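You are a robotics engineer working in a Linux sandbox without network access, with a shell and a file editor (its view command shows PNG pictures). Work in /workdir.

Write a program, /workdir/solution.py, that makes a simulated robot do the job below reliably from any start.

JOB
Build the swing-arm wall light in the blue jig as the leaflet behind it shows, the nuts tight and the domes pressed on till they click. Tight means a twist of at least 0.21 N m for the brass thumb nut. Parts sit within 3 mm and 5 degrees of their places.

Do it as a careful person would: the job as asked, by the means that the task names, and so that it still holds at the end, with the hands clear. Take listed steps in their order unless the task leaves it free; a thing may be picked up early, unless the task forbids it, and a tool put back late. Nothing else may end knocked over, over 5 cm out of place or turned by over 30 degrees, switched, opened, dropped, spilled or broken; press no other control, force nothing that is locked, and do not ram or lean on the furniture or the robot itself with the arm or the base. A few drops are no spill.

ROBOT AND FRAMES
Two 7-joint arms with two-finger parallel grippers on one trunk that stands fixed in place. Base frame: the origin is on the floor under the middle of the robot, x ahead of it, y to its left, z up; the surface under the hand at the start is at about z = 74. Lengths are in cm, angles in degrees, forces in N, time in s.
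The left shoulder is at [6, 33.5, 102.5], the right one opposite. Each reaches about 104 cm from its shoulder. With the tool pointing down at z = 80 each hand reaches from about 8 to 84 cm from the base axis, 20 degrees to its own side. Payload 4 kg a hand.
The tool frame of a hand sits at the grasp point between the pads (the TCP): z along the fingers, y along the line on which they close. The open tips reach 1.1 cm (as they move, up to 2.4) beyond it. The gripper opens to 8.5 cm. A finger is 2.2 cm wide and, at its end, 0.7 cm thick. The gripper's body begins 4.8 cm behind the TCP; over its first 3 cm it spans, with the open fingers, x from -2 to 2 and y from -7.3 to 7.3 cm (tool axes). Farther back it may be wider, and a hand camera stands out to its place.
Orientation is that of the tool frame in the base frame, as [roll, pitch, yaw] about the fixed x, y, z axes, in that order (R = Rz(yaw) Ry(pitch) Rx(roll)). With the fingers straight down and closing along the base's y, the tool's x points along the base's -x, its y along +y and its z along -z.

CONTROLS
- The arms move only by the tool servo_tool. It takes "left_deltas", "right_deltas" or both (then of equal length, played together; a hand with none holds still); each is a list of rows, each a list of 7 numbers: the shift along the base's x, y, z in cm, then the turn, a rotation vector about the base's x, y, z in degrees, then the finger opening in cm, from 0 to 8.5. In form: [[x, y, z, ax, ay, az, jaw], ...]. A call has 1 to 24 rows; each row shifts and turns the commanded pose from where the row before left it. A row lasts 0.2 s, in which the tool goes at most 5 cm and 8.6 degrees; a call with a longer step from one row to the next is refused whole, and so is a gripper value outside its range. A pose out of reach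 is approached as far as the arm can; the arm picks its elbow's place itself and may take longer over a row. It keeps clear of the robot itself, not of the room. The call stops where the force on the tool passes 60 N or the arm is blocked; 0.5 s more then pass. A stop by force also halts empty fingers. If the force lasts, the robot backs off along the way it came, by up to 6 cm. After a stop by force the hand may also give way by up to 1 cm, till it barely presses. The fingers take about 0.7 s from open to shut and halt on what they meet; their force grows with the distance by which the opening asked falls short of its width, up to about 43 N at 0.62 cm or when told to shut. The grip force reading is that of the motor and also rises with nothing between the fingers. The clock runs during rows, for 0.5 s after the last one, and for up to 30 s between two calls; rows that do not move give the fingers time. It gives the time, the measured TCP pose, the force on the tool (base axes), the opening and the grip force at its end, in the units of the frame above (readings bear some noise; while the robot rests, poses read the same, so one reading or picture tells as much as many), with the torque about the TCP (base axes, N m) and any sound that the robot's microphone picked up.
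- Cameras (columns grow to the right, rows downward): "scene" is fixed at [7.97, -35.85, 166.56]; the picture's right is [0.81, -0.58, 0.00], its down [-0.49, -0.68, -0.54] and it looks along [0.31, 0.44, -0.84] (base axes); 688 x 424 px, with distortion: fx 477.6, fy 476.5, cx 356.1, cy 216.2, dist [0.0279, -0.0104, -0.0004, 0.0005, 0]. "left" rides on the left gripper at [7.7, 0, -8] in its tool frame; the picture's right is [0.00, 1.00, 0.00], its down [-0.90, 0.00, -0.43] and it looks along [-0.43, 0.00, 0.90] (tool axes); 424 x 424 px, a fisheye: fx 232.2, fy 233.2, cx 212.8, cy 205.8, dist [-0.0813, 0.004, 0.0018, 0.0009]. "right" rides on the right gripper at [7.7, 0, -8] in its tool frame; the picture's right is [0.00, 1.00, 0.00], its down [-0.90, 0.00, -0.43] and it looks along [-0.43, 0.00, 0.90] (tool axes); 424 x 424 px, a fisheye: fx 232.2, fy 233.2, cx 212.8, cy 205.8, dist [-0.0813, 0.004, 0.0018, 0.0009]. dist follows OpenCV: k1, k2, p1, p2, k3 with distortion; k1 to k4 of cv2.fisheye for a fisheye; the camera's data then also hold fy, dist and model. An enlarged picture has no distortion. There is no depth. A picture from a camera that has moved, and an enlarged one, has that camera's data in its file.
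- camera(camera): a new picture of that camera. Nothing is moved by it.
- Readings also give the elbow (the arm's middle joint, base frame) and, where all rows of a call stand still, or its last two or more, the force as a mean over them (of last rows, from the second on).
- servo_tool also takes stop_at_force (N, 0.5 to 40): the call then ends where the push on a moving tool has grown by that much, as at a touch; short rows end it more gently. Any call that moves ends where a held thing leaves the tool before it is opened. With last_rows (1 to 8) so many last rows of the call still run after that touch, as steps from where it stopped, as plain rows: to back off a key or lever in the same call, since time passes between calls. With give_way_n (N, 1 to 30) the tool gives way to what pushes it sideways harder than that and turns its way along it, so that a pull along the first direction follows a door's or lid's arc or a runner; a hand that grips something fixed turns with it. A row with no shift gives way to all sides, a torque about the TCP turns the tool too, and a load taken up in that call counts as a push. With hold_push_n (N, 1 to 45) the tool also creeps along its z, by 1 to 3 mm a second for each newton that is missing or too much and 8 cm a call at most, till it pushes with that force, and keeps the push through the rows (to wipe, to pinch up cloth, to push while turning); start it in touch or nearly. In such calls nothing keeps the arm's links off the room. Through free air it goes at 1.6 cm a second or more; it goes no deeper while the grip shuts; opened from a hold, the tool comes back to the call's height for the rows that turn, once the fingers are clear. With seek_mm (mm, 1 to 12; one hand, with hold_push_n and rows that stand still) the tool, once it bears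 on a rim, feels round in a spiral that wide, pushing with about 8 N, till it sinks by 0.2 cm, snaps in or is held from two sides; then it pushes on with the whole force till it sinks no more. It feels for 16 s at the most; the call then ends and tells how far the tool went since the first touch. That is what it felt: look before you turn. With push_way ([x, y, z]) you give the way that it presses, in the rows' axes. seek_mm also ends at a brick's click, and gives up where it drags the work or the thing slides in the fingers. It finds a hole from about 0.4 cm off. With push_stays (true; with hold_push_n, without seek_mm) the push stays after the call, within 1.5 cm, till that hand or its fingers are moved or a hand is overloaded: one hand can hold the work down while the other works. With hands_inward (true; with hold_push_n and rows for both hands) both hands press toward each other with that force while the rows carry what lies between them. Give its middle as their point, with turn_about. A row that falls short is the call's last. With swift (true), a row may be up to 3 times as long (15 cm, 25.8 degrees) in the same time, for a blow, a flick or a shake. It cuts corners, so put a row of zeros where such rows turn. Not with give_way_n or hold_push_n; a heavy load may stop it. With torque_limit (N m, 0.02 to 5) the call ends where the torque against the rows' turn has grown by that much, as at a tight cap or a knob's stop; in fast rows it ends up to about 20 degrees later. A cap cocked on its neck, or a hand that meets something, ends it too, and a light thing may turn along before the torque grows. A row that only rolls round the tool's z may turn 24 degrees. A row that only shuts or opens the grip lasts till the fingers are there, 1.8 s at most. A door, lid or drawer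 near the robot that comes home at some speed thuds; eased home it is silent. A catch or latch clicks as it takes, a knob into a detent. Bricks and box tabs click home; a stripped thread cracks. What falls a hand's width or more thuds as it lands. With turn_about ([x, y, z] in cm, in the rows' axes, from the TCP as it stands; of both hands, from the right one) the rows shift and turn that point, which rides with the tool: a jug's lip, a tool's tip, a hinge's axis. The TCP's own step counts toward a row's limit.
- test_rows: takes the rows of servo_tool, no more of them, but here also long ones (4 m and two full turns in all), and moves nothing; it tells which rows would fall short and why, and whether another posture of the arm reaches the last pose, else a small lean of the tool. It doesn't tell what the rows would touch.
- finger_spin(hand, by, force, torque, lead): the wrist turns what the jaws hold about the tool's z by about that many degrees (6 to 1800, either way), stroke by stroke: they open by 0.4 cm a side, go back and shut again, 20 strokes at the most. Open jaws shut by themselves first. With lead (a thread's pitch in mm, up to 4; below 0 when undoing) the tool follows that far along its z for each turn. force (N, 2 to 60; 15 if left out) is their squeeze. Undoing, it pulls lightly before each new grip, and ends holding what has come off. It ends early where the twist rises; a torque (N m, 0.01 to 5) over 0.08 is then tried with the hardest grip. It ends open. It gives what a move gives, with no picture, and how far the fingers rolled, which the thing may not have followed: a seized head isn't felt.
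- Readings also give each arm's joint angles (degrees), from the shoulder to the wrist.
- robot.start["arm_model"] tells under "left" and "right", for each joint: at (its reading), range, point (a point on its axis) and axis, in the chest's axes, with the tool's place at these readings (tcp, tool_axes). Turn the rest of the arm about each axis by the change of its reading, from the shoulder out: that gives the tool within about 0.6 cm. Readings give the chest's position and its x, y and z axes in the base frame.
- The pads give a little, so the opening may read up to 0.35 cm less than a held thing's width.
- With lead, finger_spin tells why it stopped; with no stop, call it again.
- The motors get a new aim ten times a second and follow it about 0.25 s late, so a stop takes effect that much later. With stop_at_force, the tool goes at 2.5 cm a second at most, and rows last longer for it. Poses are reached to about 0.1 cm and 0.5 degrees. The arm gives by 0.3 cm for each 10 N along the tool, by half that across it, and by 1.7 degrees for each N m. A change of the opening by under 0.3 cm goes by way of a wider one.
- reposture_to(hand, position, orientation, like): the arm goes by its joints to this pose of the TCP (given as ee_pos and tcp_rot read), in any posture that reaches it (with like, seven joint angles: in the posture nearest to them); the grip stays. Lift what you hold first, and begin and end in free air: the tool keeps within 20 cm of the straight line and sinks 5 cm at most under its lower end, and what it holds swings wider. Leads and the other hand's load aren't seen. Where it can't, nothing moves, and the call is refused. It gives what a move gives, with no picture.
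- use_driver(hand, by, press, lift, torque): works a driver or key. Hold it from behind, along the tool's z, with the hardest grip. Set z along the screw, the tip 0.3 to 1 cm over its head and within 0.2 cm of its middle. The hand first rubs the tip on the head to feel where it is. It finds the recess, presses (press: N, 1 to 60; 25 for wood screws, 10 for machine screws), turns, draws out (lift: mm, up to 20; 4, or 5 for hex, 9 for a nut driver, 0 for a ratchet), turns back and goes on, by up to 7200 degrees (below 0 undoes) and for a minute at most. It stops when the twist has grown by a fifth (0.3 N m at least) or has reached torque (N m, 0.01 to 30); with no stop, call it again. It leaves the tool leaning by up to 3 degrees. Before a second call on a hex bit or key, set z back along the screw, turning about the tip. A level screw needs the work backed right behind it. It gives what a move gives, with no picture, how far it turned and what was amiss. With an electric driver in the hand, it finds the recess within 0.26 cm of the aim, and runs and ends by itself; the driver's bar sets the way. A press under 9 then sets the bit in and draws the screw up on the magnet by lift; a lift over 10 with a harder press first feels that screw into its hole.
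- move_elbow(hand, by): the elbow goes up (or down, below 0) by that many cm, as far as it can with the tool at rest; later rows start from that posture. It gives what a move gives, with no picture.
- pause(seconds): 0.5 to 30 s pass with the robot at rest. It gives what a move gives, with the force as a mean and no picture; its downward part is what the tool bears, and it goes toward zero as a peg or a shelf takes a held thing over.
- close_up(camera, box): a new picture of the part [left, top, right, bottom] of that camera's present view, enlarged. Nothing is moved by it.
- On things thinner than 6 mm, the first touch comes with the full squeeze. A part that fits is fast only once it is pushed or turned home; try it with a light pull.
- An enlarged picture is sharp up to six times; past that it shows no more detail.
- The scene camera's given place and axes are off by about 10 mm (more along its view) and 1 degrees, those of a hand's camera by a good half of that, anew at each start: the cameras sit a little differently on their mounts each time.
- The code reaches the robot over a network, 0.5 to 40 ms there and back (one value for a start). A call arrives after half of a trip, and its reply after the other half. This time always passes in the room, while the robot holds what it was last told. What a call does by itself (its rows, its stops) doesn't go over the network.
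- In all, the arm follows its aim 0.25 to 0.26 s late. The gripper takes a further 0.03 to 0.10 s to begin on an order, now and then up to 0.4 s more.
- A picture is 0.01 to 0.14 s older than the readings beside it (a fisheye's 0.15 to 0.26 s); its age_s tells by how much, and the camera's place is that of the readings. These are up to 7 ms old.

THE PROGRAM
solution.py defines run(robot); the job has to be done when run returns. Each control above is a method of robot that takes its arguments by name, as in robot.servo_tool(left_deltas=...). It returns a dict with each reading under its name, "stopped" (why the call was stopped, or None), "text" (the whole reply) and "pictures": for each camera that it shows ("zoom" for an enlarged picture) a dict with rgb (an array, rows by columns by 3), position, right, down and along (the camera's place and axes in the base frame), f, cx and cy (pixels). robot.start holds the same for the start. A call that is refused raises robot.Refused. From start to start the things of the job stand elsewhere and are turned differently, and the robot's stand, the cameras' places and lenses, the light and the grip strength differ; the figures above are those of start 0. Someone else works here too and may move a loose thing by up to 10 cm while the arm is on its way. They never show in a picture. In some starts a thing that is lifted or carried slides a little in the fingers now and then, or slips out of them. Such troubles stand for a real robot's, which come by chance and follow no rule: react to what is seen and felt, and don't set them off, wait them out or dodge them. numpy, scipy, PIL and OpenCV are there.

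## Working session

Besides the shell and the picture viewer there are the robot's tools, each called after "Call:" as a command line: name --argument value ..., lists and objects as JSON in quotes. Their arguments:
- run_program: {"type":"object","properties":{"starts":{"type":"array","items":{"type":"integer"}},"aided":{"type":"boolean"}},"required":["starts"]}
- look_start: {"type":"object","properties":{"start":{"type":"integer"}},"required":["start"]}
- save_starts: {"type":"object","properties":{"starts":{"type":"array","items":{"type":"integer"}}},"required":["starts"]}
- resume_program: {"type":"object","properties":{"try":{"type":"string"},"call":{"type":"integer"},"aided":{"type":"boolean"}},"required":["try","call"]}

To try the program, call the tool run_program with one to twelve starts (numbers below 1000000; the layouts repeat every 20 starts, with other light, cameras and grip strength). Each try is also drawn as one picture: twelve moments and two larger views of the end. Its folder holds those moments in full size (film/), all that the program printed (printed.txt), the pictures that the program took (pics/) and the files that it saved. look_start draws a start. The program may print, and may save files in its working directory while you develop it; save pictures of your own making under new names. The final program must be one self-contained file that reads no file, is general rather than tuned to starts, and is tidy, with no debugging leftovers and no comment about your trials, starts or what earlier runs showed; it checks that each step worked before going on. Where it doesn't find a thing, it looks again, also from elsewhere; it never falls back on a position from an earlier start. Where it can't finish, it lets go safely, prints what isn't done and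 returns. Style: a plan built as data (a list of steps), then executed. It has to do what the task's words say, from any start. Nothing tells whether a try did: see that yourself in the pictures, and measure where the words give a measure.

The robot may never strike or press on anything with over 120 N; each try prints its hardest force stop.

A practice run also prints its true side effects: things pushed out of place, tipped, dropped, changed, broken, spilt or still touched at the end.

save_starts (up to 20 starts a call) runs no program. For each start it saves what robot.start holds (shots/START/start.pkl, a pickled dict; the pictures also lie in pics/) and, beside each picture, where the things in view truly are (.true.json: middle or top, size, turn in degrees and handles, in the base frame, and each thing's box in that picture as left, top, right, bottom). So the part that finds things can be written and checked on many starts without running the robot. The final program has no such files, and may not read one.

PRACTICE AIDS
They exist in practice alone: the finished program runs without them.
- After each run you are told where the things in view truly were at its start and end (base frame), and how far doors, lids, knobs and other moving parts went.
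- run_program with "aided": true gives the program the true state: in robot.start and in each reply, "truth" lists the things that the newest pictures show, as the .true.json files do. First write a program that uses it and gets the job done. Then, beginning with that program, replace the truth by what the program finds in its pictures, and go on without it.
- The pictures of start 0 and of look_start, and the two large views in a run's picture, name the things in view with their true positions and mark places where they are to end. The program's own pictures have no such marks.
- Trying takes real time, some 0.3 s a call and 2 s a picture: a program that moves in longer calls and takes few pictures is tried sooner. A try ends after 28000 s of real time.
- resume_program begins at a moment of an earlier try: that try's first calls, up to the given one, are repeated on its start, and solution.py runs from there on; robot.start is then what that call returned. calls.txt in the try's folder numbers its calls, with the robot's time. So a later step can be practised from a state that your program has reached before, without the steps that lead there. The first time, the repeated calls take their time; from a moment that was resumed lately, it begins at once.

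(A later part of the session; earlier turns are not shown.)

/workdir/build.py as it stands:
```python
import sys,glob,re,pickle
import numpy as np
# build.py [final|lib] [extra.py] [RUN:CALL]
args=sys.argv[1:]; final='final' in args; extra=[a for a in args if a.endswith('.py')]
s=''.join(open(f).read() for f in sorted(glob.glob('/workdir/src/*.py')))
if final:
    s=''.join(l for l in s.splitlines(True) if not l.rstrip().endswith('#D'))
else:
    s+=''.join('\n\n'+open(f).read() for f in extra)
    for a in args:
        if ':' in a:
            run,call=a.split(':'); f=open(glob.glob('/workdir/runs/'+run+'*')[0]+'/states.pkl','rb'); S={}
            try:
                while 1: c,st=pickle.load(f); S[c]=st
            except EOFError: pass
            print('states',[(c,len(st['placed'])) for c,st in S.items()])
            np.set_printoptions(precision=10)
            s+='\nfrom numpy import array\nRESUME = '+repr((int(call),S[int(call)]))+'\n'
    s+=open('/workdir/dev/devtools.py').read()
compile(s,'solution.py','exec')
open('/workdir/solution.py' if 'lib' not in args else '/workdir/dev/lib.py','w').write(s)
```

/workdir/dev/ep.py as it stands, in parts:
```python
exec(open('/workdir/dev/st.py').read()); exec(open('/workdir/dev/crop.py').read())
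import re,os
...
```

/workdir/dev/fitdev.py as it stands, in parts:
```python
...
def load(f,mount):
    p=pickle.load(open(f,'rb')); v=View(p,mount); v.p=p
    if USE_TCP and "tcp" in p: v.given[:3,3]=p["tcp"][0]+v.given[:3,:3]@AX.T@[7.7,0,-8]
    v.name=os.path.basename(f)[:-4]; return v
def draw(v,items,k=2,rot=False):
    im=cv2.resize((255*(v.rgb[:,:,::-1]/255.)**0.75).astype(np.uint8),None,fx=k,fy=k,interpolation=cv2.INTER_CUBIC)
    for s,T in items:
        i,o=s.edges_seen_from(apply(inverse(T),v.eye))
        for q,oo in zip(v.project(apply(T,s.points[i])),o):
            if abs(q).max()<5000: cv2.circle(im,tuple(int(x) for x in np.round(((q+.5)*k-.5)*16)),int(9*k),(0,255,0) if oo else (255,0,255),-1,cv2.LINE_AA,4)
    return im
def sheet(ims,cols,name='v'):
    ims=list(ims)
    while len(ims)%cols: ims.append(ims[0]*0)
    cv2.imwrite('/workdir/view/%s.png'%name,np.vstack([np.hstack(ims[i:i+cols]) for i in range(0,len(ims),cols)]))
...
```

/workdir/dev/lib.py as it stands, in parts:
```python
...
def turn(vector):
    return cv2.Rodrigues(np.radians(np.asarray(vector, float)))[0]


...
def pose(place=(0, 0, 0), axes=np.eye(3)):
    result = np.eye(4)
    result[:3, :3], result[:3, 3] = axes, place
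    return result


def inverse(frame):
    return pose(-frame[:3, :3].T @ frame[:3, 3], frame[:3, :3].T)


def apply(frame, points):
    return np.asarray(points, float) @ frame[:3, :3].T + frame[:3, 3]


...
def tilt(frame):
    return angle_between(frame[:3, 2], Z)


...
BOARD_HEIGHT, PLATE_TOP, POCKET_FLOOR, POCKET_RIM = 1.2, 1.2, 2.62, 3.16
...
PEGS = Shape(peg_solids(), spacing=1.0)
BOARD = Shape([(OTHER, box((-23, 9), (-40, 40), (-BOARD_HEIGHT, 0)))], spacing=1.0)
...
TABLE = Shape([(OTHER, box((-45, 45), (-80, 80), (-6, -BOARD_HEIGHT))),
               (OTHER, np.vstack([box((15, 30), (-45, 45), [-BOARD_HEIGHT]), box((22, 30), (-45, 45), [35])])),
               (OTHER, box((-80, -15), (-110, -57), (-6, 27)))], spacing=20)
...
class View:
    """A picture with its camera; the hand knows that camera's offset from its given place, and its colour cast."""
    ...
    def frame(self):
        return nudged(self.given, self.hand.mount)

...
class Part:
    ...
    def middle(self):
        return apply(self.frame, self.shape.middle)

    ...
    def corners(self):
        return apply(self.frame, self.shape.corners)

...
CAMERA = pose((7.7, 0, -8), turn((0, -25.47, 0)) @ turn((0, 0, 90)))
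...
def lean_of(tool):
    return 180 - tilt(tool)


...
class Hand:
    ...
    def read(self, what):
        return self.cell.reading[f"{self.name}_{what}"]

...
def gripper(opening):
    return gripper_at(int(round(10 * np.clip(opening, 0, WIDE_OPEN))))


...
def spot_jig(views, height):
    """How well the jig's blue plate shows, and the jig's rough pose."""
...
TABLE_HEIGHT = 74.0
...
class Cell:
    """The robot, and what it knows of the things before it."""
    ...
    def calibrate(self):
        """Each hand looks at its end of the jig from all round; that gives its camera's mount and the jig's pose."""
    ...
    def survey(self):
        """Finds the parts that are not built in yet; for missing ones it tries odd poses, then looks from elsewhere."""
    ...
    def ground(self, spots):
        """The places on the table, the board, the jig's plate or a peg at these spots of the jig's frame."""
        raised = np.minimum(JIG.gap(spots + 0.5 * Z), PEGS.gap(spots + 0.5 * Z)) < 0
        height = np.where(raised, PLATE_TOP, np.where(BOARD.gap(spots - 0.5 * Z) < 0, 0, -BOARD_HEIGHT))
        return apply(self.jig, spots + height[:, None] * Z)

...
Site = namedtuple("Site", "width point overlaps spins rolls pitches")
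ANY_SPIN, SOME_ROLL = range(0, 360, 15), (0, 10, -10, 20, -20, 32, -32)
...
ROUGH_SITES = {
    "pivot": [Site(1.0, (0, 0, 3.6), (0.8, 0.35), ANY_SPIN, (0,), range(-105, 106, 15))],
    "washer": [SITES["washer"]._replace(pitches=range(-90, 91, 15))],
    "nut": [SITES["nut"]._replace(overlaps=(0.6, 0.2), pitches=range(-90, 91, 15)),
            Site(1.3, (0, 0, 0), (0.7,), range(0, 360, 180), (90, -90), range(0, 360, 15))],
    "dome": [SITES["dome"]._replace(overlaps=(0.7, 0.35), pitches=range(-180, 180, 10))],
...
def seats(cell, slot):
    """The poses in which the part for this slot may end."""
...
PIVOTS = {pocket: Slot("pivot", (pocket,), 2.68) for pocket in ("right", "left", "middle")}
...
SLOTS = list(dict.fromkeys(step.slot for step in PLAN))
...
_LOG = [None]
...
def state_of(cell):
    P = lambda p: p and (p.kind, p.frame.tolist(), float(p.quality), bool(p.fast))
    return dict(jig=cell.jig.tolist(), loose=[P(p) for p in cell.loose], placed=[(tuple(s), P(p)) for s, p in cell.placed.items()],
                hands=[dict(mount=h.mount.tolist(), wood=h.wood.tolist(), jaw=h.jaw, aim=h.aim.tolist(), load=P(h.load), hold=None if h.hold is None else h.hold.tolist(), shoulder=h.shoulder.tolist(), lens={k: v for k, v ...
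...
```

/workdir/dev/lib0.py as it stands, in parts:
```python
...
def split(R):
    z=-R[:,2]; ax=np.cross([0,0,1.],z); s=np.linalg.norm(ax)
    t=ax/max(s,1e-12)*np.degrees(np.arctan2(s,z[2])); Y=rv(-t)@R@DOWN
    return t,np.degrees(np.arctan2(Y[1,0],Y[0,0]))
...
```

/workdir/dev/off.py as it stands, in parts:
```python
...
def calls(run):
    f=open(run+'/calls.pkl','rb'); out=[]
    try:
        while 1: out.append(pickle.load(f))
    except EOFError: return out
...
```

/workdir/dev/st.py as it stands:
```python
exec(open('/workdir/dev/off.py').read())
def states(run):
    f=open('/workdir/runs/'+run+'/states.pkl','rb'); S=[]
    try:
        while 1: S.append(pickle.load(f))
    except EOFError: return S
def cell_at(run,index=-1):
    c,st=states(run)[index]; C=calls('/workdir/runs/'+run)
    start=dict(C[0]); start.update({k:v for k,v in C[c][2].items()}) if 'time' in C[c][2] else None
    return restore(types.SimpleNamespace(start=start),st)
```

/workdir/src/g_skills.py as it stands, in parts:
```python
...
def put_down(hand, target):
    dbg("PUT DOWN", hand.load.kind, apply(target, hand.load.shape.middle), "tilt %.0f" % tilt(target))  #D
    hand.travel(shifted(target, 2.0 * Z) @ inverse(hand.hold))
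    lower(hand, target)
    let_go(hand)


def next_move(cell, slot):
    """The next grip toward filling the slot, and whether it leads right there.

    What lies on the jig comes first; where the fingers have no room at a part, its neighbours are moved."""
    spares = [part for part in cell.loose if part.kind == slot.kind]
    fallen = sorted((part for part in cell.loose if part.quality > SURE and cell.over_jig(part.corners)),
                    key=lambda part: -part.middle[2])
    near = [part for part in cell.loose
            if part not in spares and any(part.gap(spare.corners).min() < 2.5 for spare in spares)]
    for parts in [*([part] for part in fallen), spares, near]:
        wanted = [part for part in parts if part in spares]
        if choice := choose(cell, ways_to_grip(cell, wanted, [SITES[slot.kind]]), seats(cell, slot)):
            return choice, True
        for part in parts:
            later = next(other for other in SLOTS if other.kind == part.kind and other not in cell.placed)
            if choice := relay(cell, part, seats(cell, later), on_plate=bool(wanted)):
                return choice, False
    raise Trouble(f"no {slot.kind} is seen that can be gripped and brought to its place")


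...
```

```bash
cd /workdir; cat src/c_finder.py; ls runs | grep -E '^03[01]' | tr '\n' ' '
```

```text
# ---------------------------------------------------------------- finding the parts


class Part:
    def __init__(self, kind, frame, quality=1.0):
        if kind not in ("pivot", "dome") and frame[2, 2] < -0.15:
            frame = frame @ pose(axes=turn(180 * X))
        self.kind, self.shape, self.frame, self.quality = kind, SHAPES[kind], frame, quality
        self.fast = False

    @property
    def middle(self):
        return apply(self.frame, self.shape.middle)

    @property
    def corners(self):
        return apply(self.frame, self.shape.corners)

    def gap(self, points):
        return self.shape.gap(apply(inverse(self.frame), points))

    def claims(self, other, views, known):
        """Whether the other could only be a second reading of this thing, of which the known parts may hide some."""
        if norm(self.middle - other.middle) > self.shape.radius + other.shape.radius + 3:
            return False
        inner, colours = apply(other.frame, other.shape.inner[::5]), other.shape.colour[::5]
        if (self.gap(inner) < 0.05).mean() > 0.12:
            return True
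        alike, back = np.isin(self.shape.colours, other.shape.colours), inverse(self.frame)
        cover = [(part.shape, part.frame) for part in known if part is not self]

        def explains(view):
            entry = self.shape.hits(apply(back, view.eye), apply(back, inner))[alike].min(0, initial=np.inf)
            met = np.isfinite(entry)
            met[met] = view.unblocked(view.eye + entry[met, None] * (inner[met] - view.eye), cover)
            rest = ~met & (colours != OTHER)
            return met.mean() > 0.35 and (rest.mean() < 0.5 or view.suits(colours[rest], inner[rest]) < 0.8)
        return other.quality < 0.7 and any(explains(view) for view in views if view.inside(view.project(other.middle)))


def turns(*about):
    """Every product of the listed turns, each given as (axis, angles); the last is made first."""
    return [functools.reduce(np.matmul, chain)
            for chain in itertools.product(*([turn(angle * axis) for angle in angles] for axis, angles in about))]


# How the parts lie as a rule, and how else they may lie after a fall.
USUAL_RESTS = {
    "pivot": turns((Z, range(0, 180, 20))) + turns((Z, range(0, 360, 20)), (Y, [24]), (Z, range(0, 180, 45)))
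    + turns((Z, range(0, 360, 15)), (Y, [105]), (Z, [0, 90])),
    "washer": turns((Y, [0])) + turns((Z, range(0, 360, 45)), (Y, [25])),
    "nut": turns((Y, [0])) + turns((Z, range(0, 360, 45)), (Y, [30])) + turns((Z, range(0, 180, 20)), (Y, [90])),
    "dome": turns((Y, [0, 180])) + turns((Z, range(0, 360, 45)), (Y, [22])),
    "arm": turns((Z, range(0, 360, 5))),
    **{kind: turns((Z, range(0, 360, 10)), (Y, [slope]), (X, [0, 45, -45])) for kind, slope in SLOPES.items()},
}
ODD_RESTS = {
    "pivot": turns((Z, range(0, 360, 15)), (Y, range(0, 121, 20)), (Z, [0, 90])),
    **dict.fromkeys(("washer", "nut"), turns((Y, [0])) + turns((Z, range(0, 360, 30)), (Y, range(15, 91, 15)))),
    "dome": turns((Y, [0, 180])) + turns((Z, range(0, 360, 30)), (Y, range(20, 180, 20))),
    "arm": turns((Z, range(0, 360, 5)), (Y, [-18, -6, 6, 18]), (X, [-25, 0, 25])),
    **dict.fromkeys(SLOPES, turns((Z, range(0, 360, 10)), (Y, range(-50, 51, 20)), (X, [0, 70]))
                    + turns((Z, range(0, 180, 20)), (Y, [90]))),
}
# So many cm2 of its main colour show of each kind of part, however it lies.
LEAST_PATCH = {"pivot": 1.6, "washer": 1.2, "nut": 0.9, "dome": 2.5, **dict.fromkeys(("arm", *SLOPES), 6.0)}


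def likelihood(kind, upright):
    """How usual it is for such a part to rest with this cosine of tilt."""
    usual = np.cos(np.radians(40 if kind in ("pivot", "lamp", "bracket") else 8))
    return np.where((upright if kind in ("pivot", "dome") else np.abs(upright)) > usual, 1.0, 0.8)


@functools.lru_cache(maxsize=None)
def template(shape, direction, count=56):
    index = shape.edges_seen_from(10.0 * np.array(direction))
    return index[np.linspace(0, len(index) - 1, count).round().astype(int)]


def suspects(views, kind, places, known):
    """Those of the places round which most views show a patch of that kind's colour that nothing known explains."""
    shape, votes = SHAPES[kind], np.zeros(len(places))
    for view in views:
        pixels = view.project(places + Z)
        seen = np.flatnonzero(view.inside(pixels))
        if len(seen):
            size = 2 * min(shape.radius, 4)
            width = int(size * view.scale(places[seen].mean(0)))
            u, v = pixels[seen].round().astype(int).T
            area = cv2.blur(view.unexplained(shape.colours[0], known), (width, width))[v, u] * size ** 2
            votes[seen] += np.where(area > LEAST_PATCH[kind], 1.0, -0.7)
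    return places[votes > 0]


def sightings(view, kind, rests, places):
    """The likeliest rough poses of that kind of part, resting in one of these ways on one of the places."""
    shape, rests = SHAPES[kind], np.array(rests)
    offsets = -rests @ shape.middle
    offsets[:, 2] = -(rests @ shape.corners.T)[:, 2].min(1)
    places = places[view.inside(view.project(places + Z)) & view.unblocked(places)]
    if not len(places):
        return []
    scale = view.scale(places.mean(0))
    cues = np.concatenate([view.edge_maps(int(np.clip(0.3 * scale, 2, 9))), np.uint8(255 * view.colour_maps)])
    cues = np.pad(cues, ((0, 0), (1, 1), (1, 1)), constant_values=90)
    lens = np.array([[view.focal[0], 0, view.centre[0] + 1.5], [0, view.focal[1], view.centre[1] + 1.5], [0, 0, 1]])
    lens, eye = lens @ view.frame[:3, :3].T, view.eye
    found = []
    tiles = np.floor(places[:, :2] / 7)
    for tile in np.unique(tiles, axis=0):
        here = places[(tiles == tile).all(1)]
        index = np.array([template(shape, tuple(way)) for way in np.round(4 * unit(eye - here.mean(0)) @ rests)])
        edge, inner, ahead = (np.einsum("oij,okj->oki", rests, points[index]) + offsets[:, None]
                              for points in (shape.points, shape.inner, shape.points + 0.01 * shape.tangents))
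        ways = edge_ways(view.project(ahead + here.mean(0)) - view.project(edge + here.mean(0)))

        def support(points, layers):
            u, v, depth = (np.float32(points @ row)[..., None] + np.float32((here - eye) @ row) for row in lens)
            u, v = (np.clip(w / depth, 0, size + 1).astype(np.int32) for w, size in zip((u, v), view.size))
            return cues[layers[..., None], v, u].mean(1, np.float32) / 255

        scores = support(edge, ways) * (0.25 + 0.75 * support(inner[:, ::3], WAYS + shape.colour[index[:, ::3]]))
        scores *= likelihood(kind, rests[:, 2, 2])[:, None]
        found += [(scores[rest, spot], rest, here[spot]) for spot, rest in enumerate(scores.argmax(0))]
    best = []
    for score, rest, place in sorted(found, key=lambda entry: -entry[0])[:400]:
        if score > 0.36 and len(best) < 6 and all(norm(place - other) > 1.6 for _, other in best):
            best.append((Part(kind, pose(place + offsets[rest], rests[rest]), score), place))
    return [part for part, _ in best]


def fit(views, shape, frame, leeway, reaches, about=None, others=()):
    """The pose at which the shape's edges best meet those in the views.

    leeway tells how far it is likely to be shifted along, and turned about, the axes of the frame `about`."""
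    about = pose(apply(frame, shape.middle)) if about is None else about
    held, total = inverse(about) @ frame, np.zeros(6)
    for reach in reaches:
        frame = nudged(about, total) @ held
        found = [(view, edges) for view in views if (edges := find_edges(view, shape, frame, reach, others))]
        if not found:
            break
        weights = np.concatenate([edges.strength * min(16 / len(edges.index), 0.4) for _, edges in found])
        total = total + solve(
            lambda step: np.concatenate([misfit(view, edges, nudged(about, total + step) @ held)
                                         for view, edges in found]),
            weights, 1 / np.square(leeway), total, max(reach / 2.5, 0.03))
    return nudged(about, total) @ held


def agreement(views, shape, frame, others=(), share=0.15):
    """From 0 to 1: how much of the shape's edges and colours the views confirm, if enough of it is in sight."""
    edge, colour, count, best_share = 0.0, 0.0, 0, 0.0
    for view in views:
        slack = 0.05 + 0.7 / view.scale(frame[:3, 3])
        edges = find_edges(view, shape, frame, 2 * slack, others)
        if edges is None:
            continue
        met = edges.strength * ramp(np.abs(misfit(view, edges, frame)), 1.6 * slack, 0.6 * slack)
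        facing = (edges.normals @ lathe([(0, 1)], sides=16)[:8, :2].T) ** 4 + 0.01
        edge += len(met) * np.sqrt(met.mean() * (met @ facing / facing.sum(0)).min())
        colour += len(met) * view.suits(shape.colour[edges.index], apply(frame, shape.inner[edges.index]))
        count += len(edges.index)
        best_share = max(best_share, len(edges.index) / len(shape.edges_seen_from(apply(inverse(frame), view.eye))))
    return count and edge / count * ramp(colour / count, -0.2, 0.65) * ramp(best_share, share / 5, share)


COARSE, FINE = (0.7, 0.5, 0.35, 0.25), (0.4, 0.25, 0.15, 0.1, 0.07)
POSSIBLE, LIKELY, SURE = 0.36, 0.45, 0.6
# The outline tells little of a pivot's spin, or of a lamp's or a bracket's roll, so fits start from several turns.
VAGUE_TURNS = {"pivot": turns((Z, [0, 30, -30, 60, -60, 90])),
               **dict.fromkeys(SLOPES, turns((X, [0, 30, -30, 60, -60, 90])))}


def on_its_back(views, shape, frame, others):
    """From above, only its socket tells a dome on its back from an upright one."""
    return shape is SHAPES["dome"] and frame[2, 2] < 0 and agreement(views, SOCKET, frame, others) > SURE


def best_fit(views, shape, starts, leeway, reaches, about=None, others=()):
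    frames = [fit(views, shape, start, leeway, reaches, about, others) for start in starts]
    if len(frames) == 1:
        return frames[0]
    return max(frames, key=lambda frame: agreement(views, shape, frame, others)
               + 0.15 * on_its_back(views, shape, frame, others))


def fit_part(views, part, leeway, reaches, others):
    starts = [part.frame @ pose(axes=axes) for axes in VAGUE_TURNS.get(part.kind, [np.eye(3)])]
    frame = best_fit(views, part.shape, starts, leeway, reaches, others=others)
    if part.kind == "dome" and frame[2, 2] > 0:
        flipped = fit(views, part.shape, frame @ pose(1.2 * Z, turn(180 * X)), leeway, FINE, others=others)
        return flipped if on_its_back(views, part.shape, flipped, others) else frame
    return frame


def refit(views, part, leeway, reaches, others):
    """Measures the part anew; where the views confirm that poorly, it is also tried at quite other tilts."""
    middle, frame = pose(part.middle), fit_part(views, part, leeway, reaches, others)
    quality = agreement(views, part.shape, frame, others)
    if quality < 0.72:
        starts = [middle @ pose(axes=turn(angle * way)) @ inverse(middle) @ part.frame
                  for angle in (25, 50, 80, 120, 155) for way in lathe([(0, 1)], sides=8)]
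        tilted = best_fit(views, part.shape, starts, (1, 1, 1, 15, 15, 15), (*COARSE, *FINE), others=others)
        if agreement(views, part.shape, tilted, others) > max(quality + 0.15, SURE):
            frame = tilted
    part.frame = Part(part.kind, frame).frame


def fit_roll(views, frame):
    """The pose of a lamp or a bracket, rolled about its length till its eye best meets the views."""
    rolls = np.arange(-14.0, 15.0)
    scores = np.full(len(rolls), 1e-6)
    for view, (index, roll) in itertools.product(views, enumerate(rolls)):
        rolled, slack = frame @ pose(axes=turn(roll * X)), 0.03 + 0.5 / view.scale(frame[:3, 3])
        if edges := find_edges(view, EYE, rolled, 2.5 * slack):
            scores[index] += edges.strength @ np.exp(-(misfit(view, edges, rolled) / slack) ** 2)
    return frame @ pose(axes=turn(np.average(rolls, weights=np.exp(25 * scores / scores.max())) * X))


def find_parts(views, rests, layers, known, sunk):
    """Readings of parts other than the known ones. For each kind, rests and layers tell how and where it may lie."""
    others = [(part.shape, part.frame) for part in known]
    likely = [(kind, suspects(views, kind, places, others)) for kind in rests for places in layers[kind]]
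    rough = [(part, view) for view, (kind, places) in itertools.product(views, likely) if len(places)
             for part in sightings(view, kind, rests[kind], places)]
    fitted = []
    for part, view in sorted(rough, key=lambda entry: -entry[0].quality)[:250]:
        if any(done.quality > 0.75 and done.claims(part, [view], known) for done in [*known, *fitted]):
            continue
        lean = 2 if part.kind in ROUND and abs(part.frame[2, 2]) > 0.99 else 12
        leeway = (1.5, 1.5, 0.8, lean, lean, 15)
        frame = fit([view], part.shape, part.frame, leeway, COARSE, others=others)
        if agreement([view], part.shape, frame, others, 0.5) < 0.35:
            continue
        sight = unit(part.middle - view.eye)
        part.frame = max((shifted(frame, depth * sight) for depth in np.arange(-1.5, 1.6, 0.5)),
                         key=lambda frame: closeness(views, part.shape, frame) - 3 * sunk(part.shape, frame))
        frame = fit_part(views, part, leeway, (0.5, *FINE), others)
        quality = agreement(views, part.shape, frame, others, 0.5) * likelihood(part.kind, frame[2, 2])
        fitted.append(Part(part.kind, frame, quality))
    return fitted


def distinct(readings, views, known):
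    """The best reading of each thing; the surest first."""
    kept = []
    for part in sorted(readings, key=lambda part: -part.quality):
        if part.quality > POSSIBLE and not any(other.claims(part, views, known) for other in [*known, *kept]):
            kept.append(part)
    return kept


def closeness(views, shape, frame):
    """How near the shape's edges lie to edges in the views."""
    total = 0.0
    for view in views:
        index = template(shape, tuple(np.round(4 * unit(apply(inverse(frame), view.eye)))))
        pixels = view.project(apply(frame, shape.points[index]))
        ways = edge_ways(view.project(apply(frame, shape.points[index] + 0.01 * shape.tangents[index])) - pixels)
        u, v = np.clip(pixels, 0, view.size - 1).round().astype(int).T
        total += np.where(view.inside(pixels), view.edge_maps(2)[ways, v, u] / 255, 0.4).mean()
    return total
030_start47 030_start48 030_start49 030_start50 030_start51 030_start52 030_start53 030_start54 030_start55 030_start57 030_start58 030_start59 031_start48 031_start51 031_start55 031_start58 031_start60 031_start61 031_start62 031_start63 
```

```bash
cd /workdir; python3 build.py lib; nproc; cat > dev/w1.py <<'EOF'
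exec(open('/workdir/dev/st.py').read())
import io
_LOG[0]=io.StringIO()
kind=sys.argv[1]; N=int(sys.argv[2])
for f in sys.argv[3:]: exec(open(f).read())
rng=np.random.default_rng(1)
RUNS=['031_start60','031_start61','031_start62','031_start63','030_start47','030_start49']
LYING={'pivot':[(105,0),(105,90),(24,0),(0,0)][:2],'nut':[(0,0),(90,0)],'washer':[(0,0)],'dome':[(0,0),(180,0)],'arm':[(0,0)],'lamp':[(-9,0)],'bracket':[(-12,0)]}
def rest_tilt(shape,spin):
    # tilt at which the tip touches too
    best=None
    for a in np.arange(92,120,0.5):
        ax=turn(a*Y)@turn(spin*Z); c=shape.corners@ax.T
        tip=c[shape.corners[:,2]>5,2].min(); base=c[shape.corners[:,2]<1,2].min()
        if tip<=base: return a
res=Counter(); fails=[]
for i in range(N):
    run=RUNS[i%len(RUNS)]
    S=states(run)
    slots=[s for s in SLOTS if s.kind==kind]; slot=slots[rng.integers(len(slots))]
    idx=next(j for j,(c,st) in enumerate(S) if len(st['placed'])==SLOTS.index(slot))
    cell=cell_at(run,idx); slot=slots[-1] if False else slot
    mine=[p for p in cell.loose if p.kind==kind]; part=mine[0]
    # pretend that it is the last of its kind
    others=[p for p in mine[1:]]
    for p in others: cell.loose.remove(p)
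    things=[(s,f) for s,f in cell.things(part) if s not in (BOARD,TABLE)]
    while True:
        a,spin=LYING[kind][rng.integers(len(LYING[kind]))]
        if kind=='pivot': a=rest_tilt(part.shape,spin)
        ax=cell.jig[:3,:3]@turn(rng.uniform(0,360)*Z)@turn(a*Y)@turn(spin*Z)
        spot=np.array([rng.uniform(-21,7),rng.uniform(-38,38),0]); g=cell.ground(spot[None])[0]
        c=(part.shape.corners-part.shape.middle)@ax.T
        fr=pose(g-c[:,2].min()*Z+0.01*Z,ax)@pose(-part.shape.middle)
        pts=apply(fr,part.shape.points)
        gr=cell.ground(apply(inverse(cell.jig),pts)*[1,1,0])
        if np.ptp(gr[:,2])>0.01: continue
        hi=pts[pts[:,2]>g[2]+0.3]
        gap=min(s.gap(apply(inverse(f),hi)).min() for s,f in things)
        if 0<gap<0.3: break
    part.frame=fr@pose(rng.normal(0,0.07,3),turn(rng.normal(0,1.2,3))); part.quality=0.8
    t=_time.process_time()
    try:
        ch,direct=next_move(cell,slot)
        r='direct' if direct else ('relay' if ch.part is part else 'neighbour')
    except Trouble as why: r='NONE'; fails.append((run,idx,slot,fr))
    res[r]+=1
    if r=='NONE': print(i,run,spot.round(1),'tilt %.0f'%a,spin,'%.0fs'%(_time.process_time()-t),flush=True)
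print(kind,dict(res))
EOF
(timeout 560 python3 dev/w1.py pivot 60 > /tmp/w_pivot.txt 2>&1 &
timeout 560 python3 dev/w1.py nut 60 > /tmp/w_nut.txt 2>&1 &
timeout 560 python3 dev/w1.py washer 60 > /tmp/w_washer.txt 2>&1 &
timeout 560 python3 dev/w1.py dome 60 > /tmp/w_dome.txt 2>&1 & wait); tail -n 30 /tmp/w_*.txt
```

```text
2
==> /tmp/w_dome.txt <==
1 031_start61 [ 3.9 17.7  0. ] tilt 0 0 35s
4 030_start47 [-0.6 -5.3  0. ] tilt 180 0 5s
5 030_start49 [-2.2 11.8  0. ] tilt 180 0 4s
11 030_start49 [-0.1 13.5  0. ] tilt 0 0 42s
12 031_start60 [ 3.7 15.2  0. ] tilt 0 0 37s
16 030_start47 [ 4.6 18.3  0. ] tilt 180 0 2s
22 030_start47 [-2.   2.2  0. ] tilt 0 0 45s

==> /tmp/w_nut.txt <==
1 031_start61 [-0.5  7.7  0. ] tilt 90 0 30s
2 031_start62 [ -0.9 -17.    0. ] tilt 0 0 36s
3 031_start63 [-2.8  6.5  0. ] tilt 90 0 29s
7 031_start61 [ 2.8 16.1  0. ] tilt 0 0 37s
8 031_start62 [-10.1  16.1   0. ] tilt 90 0 15s
11 030_start49 [-2.2 11.8  0. ] tilt 90 0 31s

==> /tmp/w_pivot.txt <==
13 031_start61 [-12.4 -35.    0. ] tilt 104 0 7s
19 031_start61 [-0.1 13.5  0. ] tilt 104 0 19s

==> /tmp/w_washer.txt <==
5 030_start49 [-4.  23.3  0. ] tilt 0 0 16s
13 031_start61 [-1.6  2.9  0. ] tilt 0 0 42s
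```

```bash
cd /workdir; pkill -f dev/w1.py; for r in 02[5-9] 03[0-3]; do for d in runs/${r}_*; do n=$(grep -c "is seen that can be gripped" $d/printed.txt); nd=$(grep -c "not done" $d/printed.txt); s=$(grep -cE "slipped out|dropped on purpose" $d/printed.txt); if [ "$n" != 0 ] || [ "$nd" != 0 ]; then echo "$d nogrip=$n notdone=$nd drops=$s: $(grep 'is seen that' $d/printed.txt | sort | uniq -c | head -3)"; fi; done; done; for r in 025 026 027 028 029 030 031 032 033; do echo $r tries $(ls -d runs/${r}_* | wc -l) drops $(cat runs/${r}_*/printed.txt | grep -cE "slipped out|dropped on purpose"); done
```

```text
runs/026_start0 nogrip=7 notdone=2 drops=2:       7 put on the dome (middle): no dome is seen that can be gripped and brought to its place
runs/026_start29 nogrip=1 notdone=20 drops=1:       1 put on the pivot (middle): no pivot is seen that can be gripped and brought to its place
runs/026_start3 nogrip=7 notdone=4 drops=4:       7 put on the dome (left): no dome is seen that can be gripped and brought to its place
runs/026_start36 nogrip=5 notdone=18 drops=2:       5 put on the lamp (right): no lamp is seen that can be gripped and brought to its place
runs/027_start100 nogrip=6 notdone=2 drops=1:       6 put on the dome (middle): no dome is seen that can be gripped and brought to its place
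runs/027_start107 nogrip=3 notdone=0 drops=1:       3 put on the washer (middle): no washer is seen that can be gripped and brought to its place
runs/029_start29 nogrip=0 notdone=3 drops=3: 
runs/029_start3 nogrip=4 notdone=8 drops=2:       4 put on the nut (middle): no nut is seen that can be gripped and brought to its place
runs/029_start36 nogrip=6 notdone=15 drops=1:       6 put on the washer (middle): no washer is seen that can be gripped and brought to its place
runs/030_start48 nogrip=1 notdone=0 drops=6:       1 put on the pivot (right): no pivot is seen that can be gripped and brought to its place
runs/030_start51 nogrip=2 notdone=0 drops=5:       2 put on the dome (middle): no dome is seen that can be gripped and brought to its place
runs/030_start55 nogrip=4 notdone=8 drops=4:       4 put on the nut (middle): no nut is seen that can be gripped and brought to its place
runs/030_start58 nogrip=6 notdone=15 drops=3:       6 put on the washer (right): no washer is seen that can be gripped and brought to its place
runs/031_start58 nogrip=0 notdone=19 drops=4: 
runs/033_start120 nogrip=5 notdone=0 drops=1:       5 put on the pivot (middle): no pivot is seen that can be gripped and brought to its place
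025 tries 1 drops 0
026 tries 12 drops 45
027 tries 10 drops 2
028 tries 0 drops 0
029 tries 10 drops 23
030 tries 12 drops 53
031 tries 8 drops 41
032 tries 10 drops 7
033 tries 10 drops 2ls: cannot access 'runs/028_*': No such file or directory
cat: 'runs/028_*/printed.txt': No such file or directory
```

```bash
cd /workdir; cat > /tmp/more.py <<'EOF'
ROUGH_SITES["pivot"] = [Site(1.0, (0, 0, z), (0.8, 0.35), ANY_SPIN, (0,), range(-105, 106, 15)) for z in (3.6, 2.2, 5.2)]
EOF
sed -i 's/for i in range(N):/for i in range(N):\n    rng=np.random.default_rng(i)/' dev/w1.py
(timeout 570 python3 dev/w1.py pivot 100 > /tmp/w_pivot0.txt 2>&1 &
timeout 570 python3 dev/w1.py pivot 100 /tmp/more.py > /tmp/w_pivot1.txt 2>&1 & wait); tail -n 30 /tmp/w_pivot?.txt
```

```text
==> /tmp/w_pivot0.txt <==
46 030_start47 [-0.2 13.5  0. ] tilt 104 0 16s

==> /tmp/w_pivot1.txt <==
46 030_start47 [-0.2 13.5  0. ] tilt 104 0 27s
```

```bash
cd /workdir; cat dev/ep.py; sed -n 1,110p src/b_pictures.py; cat runs/033_start120/pics/006_zoom.json; ls runs/033_start120/pics | grep zoom.png | sort -n | head -150 | tr '\n' ' '; awk '$4=="close_up"||$4=="camera"{printf "%s ", $1}' runs/033_start120/calls.txt | cut -c1-900
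```

```text
exec(open('/workdir/dev/st.py').read()); exec(open('/workdir/dev/crop.py').read())
import re,os
def episodes(run):
    """Each survey of a run: call number, the calls at which its looks ended."""
    out=[];cur=[]
    for l in open('/workdir/runs/'+run+'/log.txt'):
        m=re.match(r'\[(\d+) \d+s\]\s+(missing|survey)',l)
        if m and m[2]=='missing': cur.append(int(m[1]))
        elif m: out.append(cur); cur=[]
    return out
_C={}
def episode(run,ends):
    if run not in _C:
        _C.clear(); _C[run]=(calls('/workdir/runs/'+run),{pickle.load(open(f,'rb'))['call']:f for f in sorted(glob.glob('/workdir/runs/'+run+'/v/*.pkl'))},states(run))
    C,V,S=_C[run]
    st=[s for c,s in S if c<=ends[0]]; nxt=[s for c,s in S if c>=ends[-1]]
    st=(nxt[0] if nxt and (not st or len(nxt[0]['placed'])<=len(st[-1]['placed'])) else st[-1])
    start=dict(C[0]); cell=restore(types.SimpleNamespace(start=start),st); cell.loose=[]
    hands={h.name:h for h in cell.hands}
    sets=[[loadv(V[c],hands) for c in sorted(c for c in V if c<=e)[-n:]] for e,n in zip(ends[::2],(8,12))]
    it=iter(sets); cell.look_over=lambda *a: next(it,[]); cell.sets=sets
    T={}
    off=0 if len(C)>max(V) else None
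    for v in sum(sets,[]):
        tr=C[v.d['call']][2].get('truth') if off==0 else None
        for t in (tr['things'] if isinstance(tr,dict) else tr or []):
            if t['name'] in SHORT: T[SHORT[t['name']],tuple(np.round(t['centre'],1))]=t
    cell.T=[(k,np.array(c)) for k,c in T if not any(p.kind==k and norm(p.middle-c)<1.5 for p in cell.placed.values())]
    return cell


# ---------------------------------------------------------------- pictures and edge fitting

WAYS = 12


def ramp(value, none, full):
    return np.clip((value - none) / (full - none), 0, 1)


class View:
    """A picture with its camera; the hand knows that camera's offset from its given place, and its colour cast."""

    def __init__(self, picture, hand):
        self.given = pose(picture["position"], Rotation.from_matrix(
            np.c_[picture["right"], picture["down"], picture["along"]]).as_matrix())
        self.hand = hand
        self.focal = np.array([picture["f"], picture.get("fy", picture["f"])])
        self.centre = np.array([picture["cx"], picture["cy"]])
        self.fisheye = picture["dist"] if picture.get("model") == "fisheye" else None
        self.rgb = picture["rgb"]
        self.size = np.array(self.rgb.shape[1::-1])
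        self.lab = cv2.cvtColor(cv2.GaussianBlur(self.rgb.astype(np.float32) / 255, (0, 0), 0.7), cv2.COLOR_RGB2Lab)
        self.blockers, self.maps = [], {}

    @property
    def frame(self):
        return nudged(self.given, self.hand.mount)

    @property
    def eye(self):
        return self.frame[:3, 3]

    def project(self, points):
        local = apply(inverse(self.frame), points)
        if self.fisheye is None:
            return local[..., :2] / np.maximum(local[..., 2:], 1e-3) * self.focal + self.centre
        off = np.arctan2(norm(local[..., :2]), local[..., 2])
        bent = off * np.polyval([*self.fisheye[::-1], 1], off ** 2)
        return unit(local[..., :2]) * bent[..., None] * self.focal + self.centre

    def inside(self, pixels, margin=3):
        result = ((pixels > margin) & (pixels < self.size - 1 - margin)).all(-1)
        if self.fisheye is not None:
            result &= norm(pixels - self.centre) < 0.92 * self.focal[0] - margin
        return result

    def sample(self, pixels):
        maps = pixels.reshape(len(pixels), -1, 2).astype(np.float32)
        colours = cv2.remap(self.lab, maps, None, cv2.INTER_LINEAR, borderMode=cv2.BORDER_REPLICATE)
        return colours.reshape(*pixels.shape[:-1], 3)

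    def scale(self, point):
        """Pixels for each cm at that point."""
        sight = point - self.eye
        slant = 1.0 if self.fisheye is not None else max(unit(sight) @ self.given[:3, 2], 0.5)
        return self.focal[0] / norm(sight) / slant ** 1.5

    def edge_maps(self, spread=1):
        """For a few directions: how clearly (0 to 255) an edge faces that way within spread pixels of each pixel."""
        if spread not in self.maps:
            du, dv = (cv2.Sobel(self.lab, -1, *order, scale=1 / 8) * np.float32([1, 1.5, 1.5])
                      for order in ((1, 0), (0, 1)))
            uu, vv, uv = (du * du).sum(2), (dv * dv).sum(2), (du * dv).sum(2)
            change, way = np.sqrt(np.hypot(uu - vv, 2 * uv)), 0.5 * np.arctan2(2 * uv, uu - vv)
            clear = 255 * ramp(change - 0.7 * cv2.blur(change, (7, 7)), 0.3, 1.8)
            patch = cv2.getStructuringElement(cv2.MORPH_ELLIPSE, (2 * spread + 1, 2 * spread + 1))
            maps = [clear * np.clip(2.2 * np.cos(2 * (way - k * np.pi / WAYS)) - 1.1, 0, 1) for k in range(WAYS)]
            maps = [cv2.GaussianBlur(cv2.dilate(layer, patch), (0, 0), 0.6 * spread) for layer in maps]
            self.maps[spread] = np.rint(maps).astype(np.uint8)
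        return self.maps[spread]

    def colour_maps(self):
        """How well each pixel suits black, brass, red or any colour.

        Glare makes black grey and brass white; brass that mirrors the blue jig is dark green."""
        smooth = cv2.GaussianBlur(self.rgb.astype(np.float32), (0, 0), 0.8)
        rgb = np.log((smooth + 4) / (self.hand.wood + 4))
        light, red, yellow = rgb[..., 1], rgb[..., 0] - rgb[..., 1] + 0.16, rgb[..., 1] - rgb[..., 2] + 0.26
        black = np.maximum(ramp(light, -0.7, -1.1), 0.8 * ramp(np.hypot(red, yellow), 0.17, 0.09))
        glare = np.maximum(ramp(light, 0.2, 0.4), ramp(smooth[..., 1], 238, 250))
        green = ramp(yellow - red, 0.0, 0.15) * ramp(light, -0.45, -0.75) * ramp(red, 0.0, -0.08)
        brass = np.maximum(ramp(yellow, 0.33, 0.48), 0.8 * np.maximum(glare, green))
        return np.float32([black * ramp(yellow, 0.5, 0.35), brass, ramp(red, 0.35, 0.55), np.full_like(red, 0.7)])

    def suits(self, colours, points):
        """How well, on the whole, these points show those colours."""
        u, v = np.clip(self.project(points), 0, self.size - 1).astype(int).T
        return self.colour_maps[colours, v, u].mean()

    def unexplained(self, colour, things):
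        """How well each pixel suits that colour, leaving out where these things show it."""
        result = self.colour_maps[colour].copy()
        for shape, frame in things:
            for solid in itertools.compress(shape.solids, np.equal(shape.colours, colour)):
                outline = cv2.convexHull(np.clip(self.project(apply(frame, solid)), -2000, 2000).astype(np.int32))
                cv2.polylines(cv2.fillConvexPoly(result, outline, 0), [outline], True, 0, 3)
        return result

    def unblocked(self, points, others=()):
        free = np.ones(len(points), bool)
        for shape, frame in [*self.blockers, *others]:
            back = inverse(frame)
            free &= shape.hits(apply(back, self.eye), apply(back, points), 0.03).min(0) > 0.995
        return free


Edges = namedtuple("Edges", "index points normals pixels strength")
{"position": [48.96, 23.75, 107.82], "right": [-0.6673, 0.7447, 0.003], "down": [0.6726, 0.601, 0.4317], "along": [0.3198, 0.2901, -0.902], "f": 426.9, "cx": 214.2, "cy": 391.8, "age_s": 0.185}006_zoom.png 009_zoom.png 013_zoom.png 017_zoom.png 020_zoom.png 026_zoom.png 030_zoom.png 033_zoom.png 037_zoom.png 041_zoom.png 046_zoom.png 049_zoom.png 053_zoom.png 056_zoom.png 062_zoom.png 066_zoom.png 069_zoom.png 073_zoom.png 078_zoom.png 082_zoom.png 091_zoom.png 105_zoom.png 109_zoom.png 113_zoom.png 122_zoom.png 133_zoom.png 137_zoom.png 140_zoom.png 150_zoom.png 153_zoom.png 156_zoom.png 160_zoom.png 165_zoom.png 168_zoom.png 172_zoom.png 175_zoom.png 178_zoom.png 184_zoom.png 187_zoom.png 190_zoom.png 193_zoom.png 197_zoom.png 200_zoom.png 205_zoom.png 208_zoom.png 224_zoom.png 227_zoom.png 230_zoom.png 233_zoom.png 239_zoom.png 242_zoom.png 245_zoom.png 248_zoom.png 254_zoom.png 257_zoom.png 263_zoom.png 266_zoom.png 269_zoom.png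 272_zoom.png 278_zoom.png 281_zoom.png 284_zoom.png 287_zoom.png 290_zoom.png 295_zoom.png 298_zoom.png 302_zoom.png 305_zoom.png 309_zoom.png 312_zoom.png 317_zoom.png 320_zoom.png 324_zoom.png 327_zoom.png 332_zoom.png 335_zoom.png 338_zoom.png 341_zoom.png 344_zoom.png 350_zoom.png 353_zoom.png 356_zoom.png 359_zoom.png 363_zoom.png 366_zoom.png 371_zoom.png 374_zoom.png 377_zoom.png 381_zoom.png 386_zoom.png 389_zoom.png 392_zoom.png 395_zoom.png 398_zoom.png 403_zoom.png 406_zoom.png 409_zoom.png 413_zoom.png 417_zoom.png 420_zoom.png 426_zoom.png 440_zoom.png 443_zoom.png 456_zoom.png 459_zoom.png 462_zoom.png 465_zoom.png 471_zoom.png 474_zoom.png 477_zoom.png 480_zoom.png 486_zoom.png 489_zoom.png 492_zoom.png 495_zoom.png 500_zoom.png 503_zoom.png 507_zoom.png 510_zoom.png 515_zoom.png 518_zoom.png 521_zoom.png 524_zoom.png 527_zoom.png 532_zoom.png 535_zoom.png 538_zoom.png 541_zoom.png 545_zoom.png 548_zoom.png 553_zoom.png 556_zoom.png 559_zoom.png 562_zoom.png 567_zoom.png 570_zoom.png 573_zoom.png 576_zoom.png 579_zoom.png 585_zoom.png 588_zoom.png 591_zoom.png 594_zoom.png 597_zoom.png 601_zoom.png 608_zoom.png 612_zoom.png 615_zoom.png 632_zoom.png 635_zoom.png 5 8 11 14 17 22 25 28 31 34 38 41 44 47 52 55 58 61 65 68 76 88 92 95 103 113 117 120 128 131 134 137 142 145 148 151 154 159 162 165 168 171 174 178 181 195 198 201 204 209 212 215 218 223 226 231 234 237 240 245 248 251 254 257 262 265 268 271 274 277 282 285 288 291 296 299 302 305 308 313 316 319 322 325 328 333 336 339 342 347 350 353 356 359 364 367 370 373 376 379 385 398 401 414 417 420 423 428 431 434 437 442 445 448 451 456 459 462 465 470 473 476 479 482 487 490 493 496 499 502 507 510 513 516 521 524 527 530 533 538 541 544 547 550 553 560 564 567 584 587 590 593 598 601 604 607 613 616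 625 635 639 642 649 661 667 670 685 688 691 694 699 702 705 708 714 717 726 737 741 744 753 764 770 773 781 795 799 802 809 821 825 828 835 847 853 856 865 875 879 882 891 904 943 949 952 960 970 1016 1020 1023 1030 1040 1086 1092 1095 1103 1114 1120 1123 1130 1143 1147 1150 1157 1167 1176 
```

```bash
cd /workdir; cat > dev/w2.py <<'EOF'
exec(open('/workdir/dev/st.py').read())
import io
from PIL import Image
RUN='/workdir/runs/033_start120'
files=sorted(glob.glob(RUN+'/pics/*_zoom.png'),key=lambda f:int(f.split('/')[-1].split('_')[0]))
cs=[int(l.split()[0]) for l in open(RUN+'/calls.txt') if l.split()[3]=='close_up']
P=dict(zip(cs,files)); assert len(cs)==len(files),(len(cs),len(files))
cell=cell_at('031_start60',0); cell.loose=[]; cell.placed={}
for h in cell.hands: h.mount=np.zeros(6)
def V(c,side):
    d=json.load(open(P[c][:-4]+'.json')); d['rgb']=np.array(Image.open(P[c]).convert('RGB'))
    v=View(d,cell.hands[side]); v.tool=v.given@inverse(CAMERA); v.blockers=[(gripper(8.5),v.tool)]; v.number=c; return v
def auto(c):
    return V(c,0 if json.load(open(P[c][:-4]+'.json'))['position'][1]>0 else 1)
first=[]
for h in cell.hands:
    d=json.load(open(RUN+'/pics/000_%s.json'%h.name)); d['rgb']=np.array(Image.open(RUN+'/pics/000_%s.png'%h.name).convert('RGB'))
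    v=View(d,h); v.blockers=[(gripper(8.5),v.given@inverse(CAMERA))]; first.append(v)
sc,cell.jig=spot_jig(first,TABLE_HEIGHT+BOARD_HEIGHT+PLATE_TOP); print(sc,cell.jig[:3,3])
q=iter([V(c,0) for c in cs[:5]]+[V(c,1) for c in cs[5:10]])
Hand.look_from=lambda self,*a,**k: next(q); Cell.make_room_for=lambda *a: None
cell.calibrate()
pickle.dump((cell.jig,[(h.mount,h.wood) for h in cell.hands]),open('/tmp/cal120.pkl','wb'))
for c in cs[26:70]: print(c,json.load(open(P[c][:-4]+'.json'))['position'],end='; ')
EOF
timeout 500 python3 dev/w2.py
```

```text
0.9167777 [55.75  9.51 75.2 ]
[0 0s] jig [56.48  9.54 75.23] 0.176 [ 0.18  0.21 -0.72 -0.35  0.38 -0.42] [ 0.12 -0.07  0.57 -0.17 -0.21  0.14] [0.76 0.9  0.81 0.71 0.51 0.71 0.91 0.72 0.72 0.76]
117 [49.13, 47.02, 99.0]; 120 [49.24, 47.08, 93.82]; 128 [59.11, 4.57, 100.07]; 131 [64.47, 9.4, 100.12]; 134 [59.65, 14.74, 100.05]; 137 [52.44, 22.03, 100.14]; 142 [51.04, -2.3, 100.13]; 145 [54.36, 0.84, 109.74]; 148 [38.39, 1.53, 109.76]; 151 [38.98, -23.22, 109.9]; 154 [57.42, -26.26, 109.96]; 159 [55.23, 17.85, 109.88]; 162 [39.83, 17.19, 109.87]; 165 [41.19, 43.43, 109.57]; 168 [58.97, 46.07, 109.67]; 171 [48.68, 39.4, 96.05]; 174 [49.86, 46.67, 96.12]; 178 [43.63, 36.08, 95.65]; 181 [43.62, 35.97, 88.88]; 195 [55.33, 17.98, 109.72]; 198 [39.86, 17.19, 109.96]; 201 [41.44, 43.18, 109.42]; 204 [59.11, 46.15, 109.88]; 209 [54.18, 1.01, 109.81]; 212 [38.36, 1.37, 109.8]; 215 [38.98, -23.47, 109.87]; 218 [57.52, -26.37, 110.06]; 223 [48.41, 39.55, 96.19]; 226 [49.74, 46.57, 95.99]; 231 [59.02, 4.38, 100.0]; 234 [64.35, 9.19, 99.99]; 237 [59.55, 14.62, 99.99]; 240 [52.39, 21.72, 100.09]; 245 [51.05, -2.34, 100.41]; 248 [54.32, 0.86, 109.96]; 251 [38.4, 1.42, 109.69]; 254 [38.95, -23.55, 109.99]; 257 [57.44, -26.51, 110.04]; 262 [55.21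, 17.68, 109.59]; 265 [39.81, 16.89, 109.54]; 268 [41.0, 43.0, 109.68]; 271 [58.78, 45.86, 109.75]; 274 [48.48, 39.14, 96.27]; 277 [49.76, 46.14, 96.1]; 
```

```bash
cd /workdir; cat > dev/w3.py <<'EOF'
src=open('/workdir/dev/w2.py').read().split("first=[]")[0]; exec(src)
cell.jig,hs=pickle.load(open('/tmp/cal120.pkl','rb'))
for h,(m,w) in zip(cell.hands,hs): h.mount,h.wood=m,w
for k in ('right','left'):
    cell.placed[PIVOTS[k]]=Part('pivot',seats(cell,PIVOTS[k])[0])
out=[]
for left,right,close in (((159,162,165,168),(145,148,151,154),(171,174)),((195,198,201,204),(209,212,215,218),(223,226))):
    sets=iter([[V(c,0) for c in left]+[V(c,1) for c in right]])
    cell.look_over=lambda *a: next(sets,[])
    cell.close_views=lambda part: iter([V(c,0) for c in close])
    cell.survey()
    out.append(state_of(cell))
    for p in cell.loose:
        if p.middle[1]>25: print(p.kind,apply(inverse(cell.jig),p.middle).round(2),'tilt %.0f'%tilt(p.frame),'axis',p.frame[:3,2].round(2),'q %.2f'%p.quality)
    try:
        ch,direct=next_move(cell,PIVOTS['middle']); print('->',ch.part.kind,ch.hand.name,direct,ch.opening,lean_of(ch.part.frame@ch.grip),apply(inverse(cell.jig),ch.target[:3,3]))
    except Trouble as why: print(why)
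pickle.dump(out,open('/tmp/st120.pkl','wb'))
ims=[]
for c in (171,174,178,181,223,226):
    v=V(c,0); ims.append(draw(v,[(PEGS,cell.jig)]+[(p.shape,p.frame) for p in cell.loose if p.kind=='pivot' and c>200],1))
print([i.shape for i in ims])
sheet([cv2.resize(i,(424,424)) for i in ims],3,'r120')
EOF
timeout 570 python3 dev/w3.py
```

```text
[0 0s]    missing {'pivot': 1} 43
[0 0s]    closer [171, 174] pivot [64.21 52.44 76.77] 104.437 0.424 0.000
[0 0s]    closer [171, 174] pivot [45.7  43.54 77.63] 83.711 0.422 0.803
[0 0s] survey pivot 0.80 [45.7 43.5 77.6] 84; arm 0.92 [50.2 36.  76.1] 0; arm 0.90 [ 50.3 -16.9  76.1] 0; lamp 0.81 [ 47.5 -28.4  77.1] 29; washer 0.89 [36.9 28.  76.6] 0; washer 0.86 [37.  13.4 76.6] 0; washer 0.85 [36.9 20.7 76.6] 0; bracket 0.88 [57.5 49.5 76.4] 18; nut 0.89 [36.7 -1.7 75.9] 0; nut 0.89 [36.7 -9.  75.9] 0; nut 0.85 [34.9  7.1 75.9] 0; dome 0.78 [43.5 -1.7 76.3] 0; dome 0.72 [43.5 -8.9 76.3] 0; dome 0.69 [43.5  5.6 76.3] 0;
pivot [-10.68  34.03   2.4 ] tilt 84 axis [0.17 0.98 0.11] q 0.80
arm [-6.21 26.52  0.86] tilt 0 axis [0. 0. 1.] q 0.92
washer [-19.52  18.5    1.36] tilt 0 axis [-0. -0.  1.] q 0.89
bracket [ 1.1  39.91  1.22] tilt 18 axis [0.08 0.3  0.95] q 0.88
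-> arm left False 5.6 0.0008617011367846317 [-6.7  26.    0.86]
[0 0s]    missing {'pivot': 1} 95
[0 0s]    closer [223, 226] pivot [45.63 43.52 77.32] 88.319 0.460 0.721
[0 0s] survey pivot 0.72 [45.6 43.5 77.3] 88; arm 0.95 [49.2 35.8 76.1] 0; arm 0.90 [ 50.3 -17.   76.1] 0; lamp 0.79 [ 47.5 -28.5  77. ] 29; washer 0.86 [36.9 28.  76.6] 0; washer 0.85 [36.9 20.7 76.6] 0; washer 0.81 [37.  13.4 76.6] 0; bracket 0.89 [57.5 49.5 76.4] 18; nut 0.90 [36.7 -1.7 75.9] 0; nut 0.87 [36.7 -9.  75.9] 0; nut 0.82 [34.9  7.1 75.9] 0; dome 0.85 [43.5 -1.7 76.3] 0; dome 0.72 [43.5 -9.  76.3] 0; dome 0.64 [43.5  5.6 76.3] 0;
pivot [-10.74  34.01   2.09] tilt 88 axis [0.15 0.99 0.03] q 0.72
arm [-7.2  26.29  0.86] tilt 0 axis [0. 0. 1.] q 0.95
washer [-19.51  18.52   1.36] tilt 0 axis [-0. -0.  1.] q 0.86
bracket [ 1.12 39.92  1.22] tilt 18 axis [0.09 0.3  0.95] q 0.89
no pivot is seen that can be gripped and brought to its place
[(424, 424, 3), (424, 424, 3), (424, 424, 3), (424, 424, 3), (424, 424, 3), (424, 424, 3)]
```

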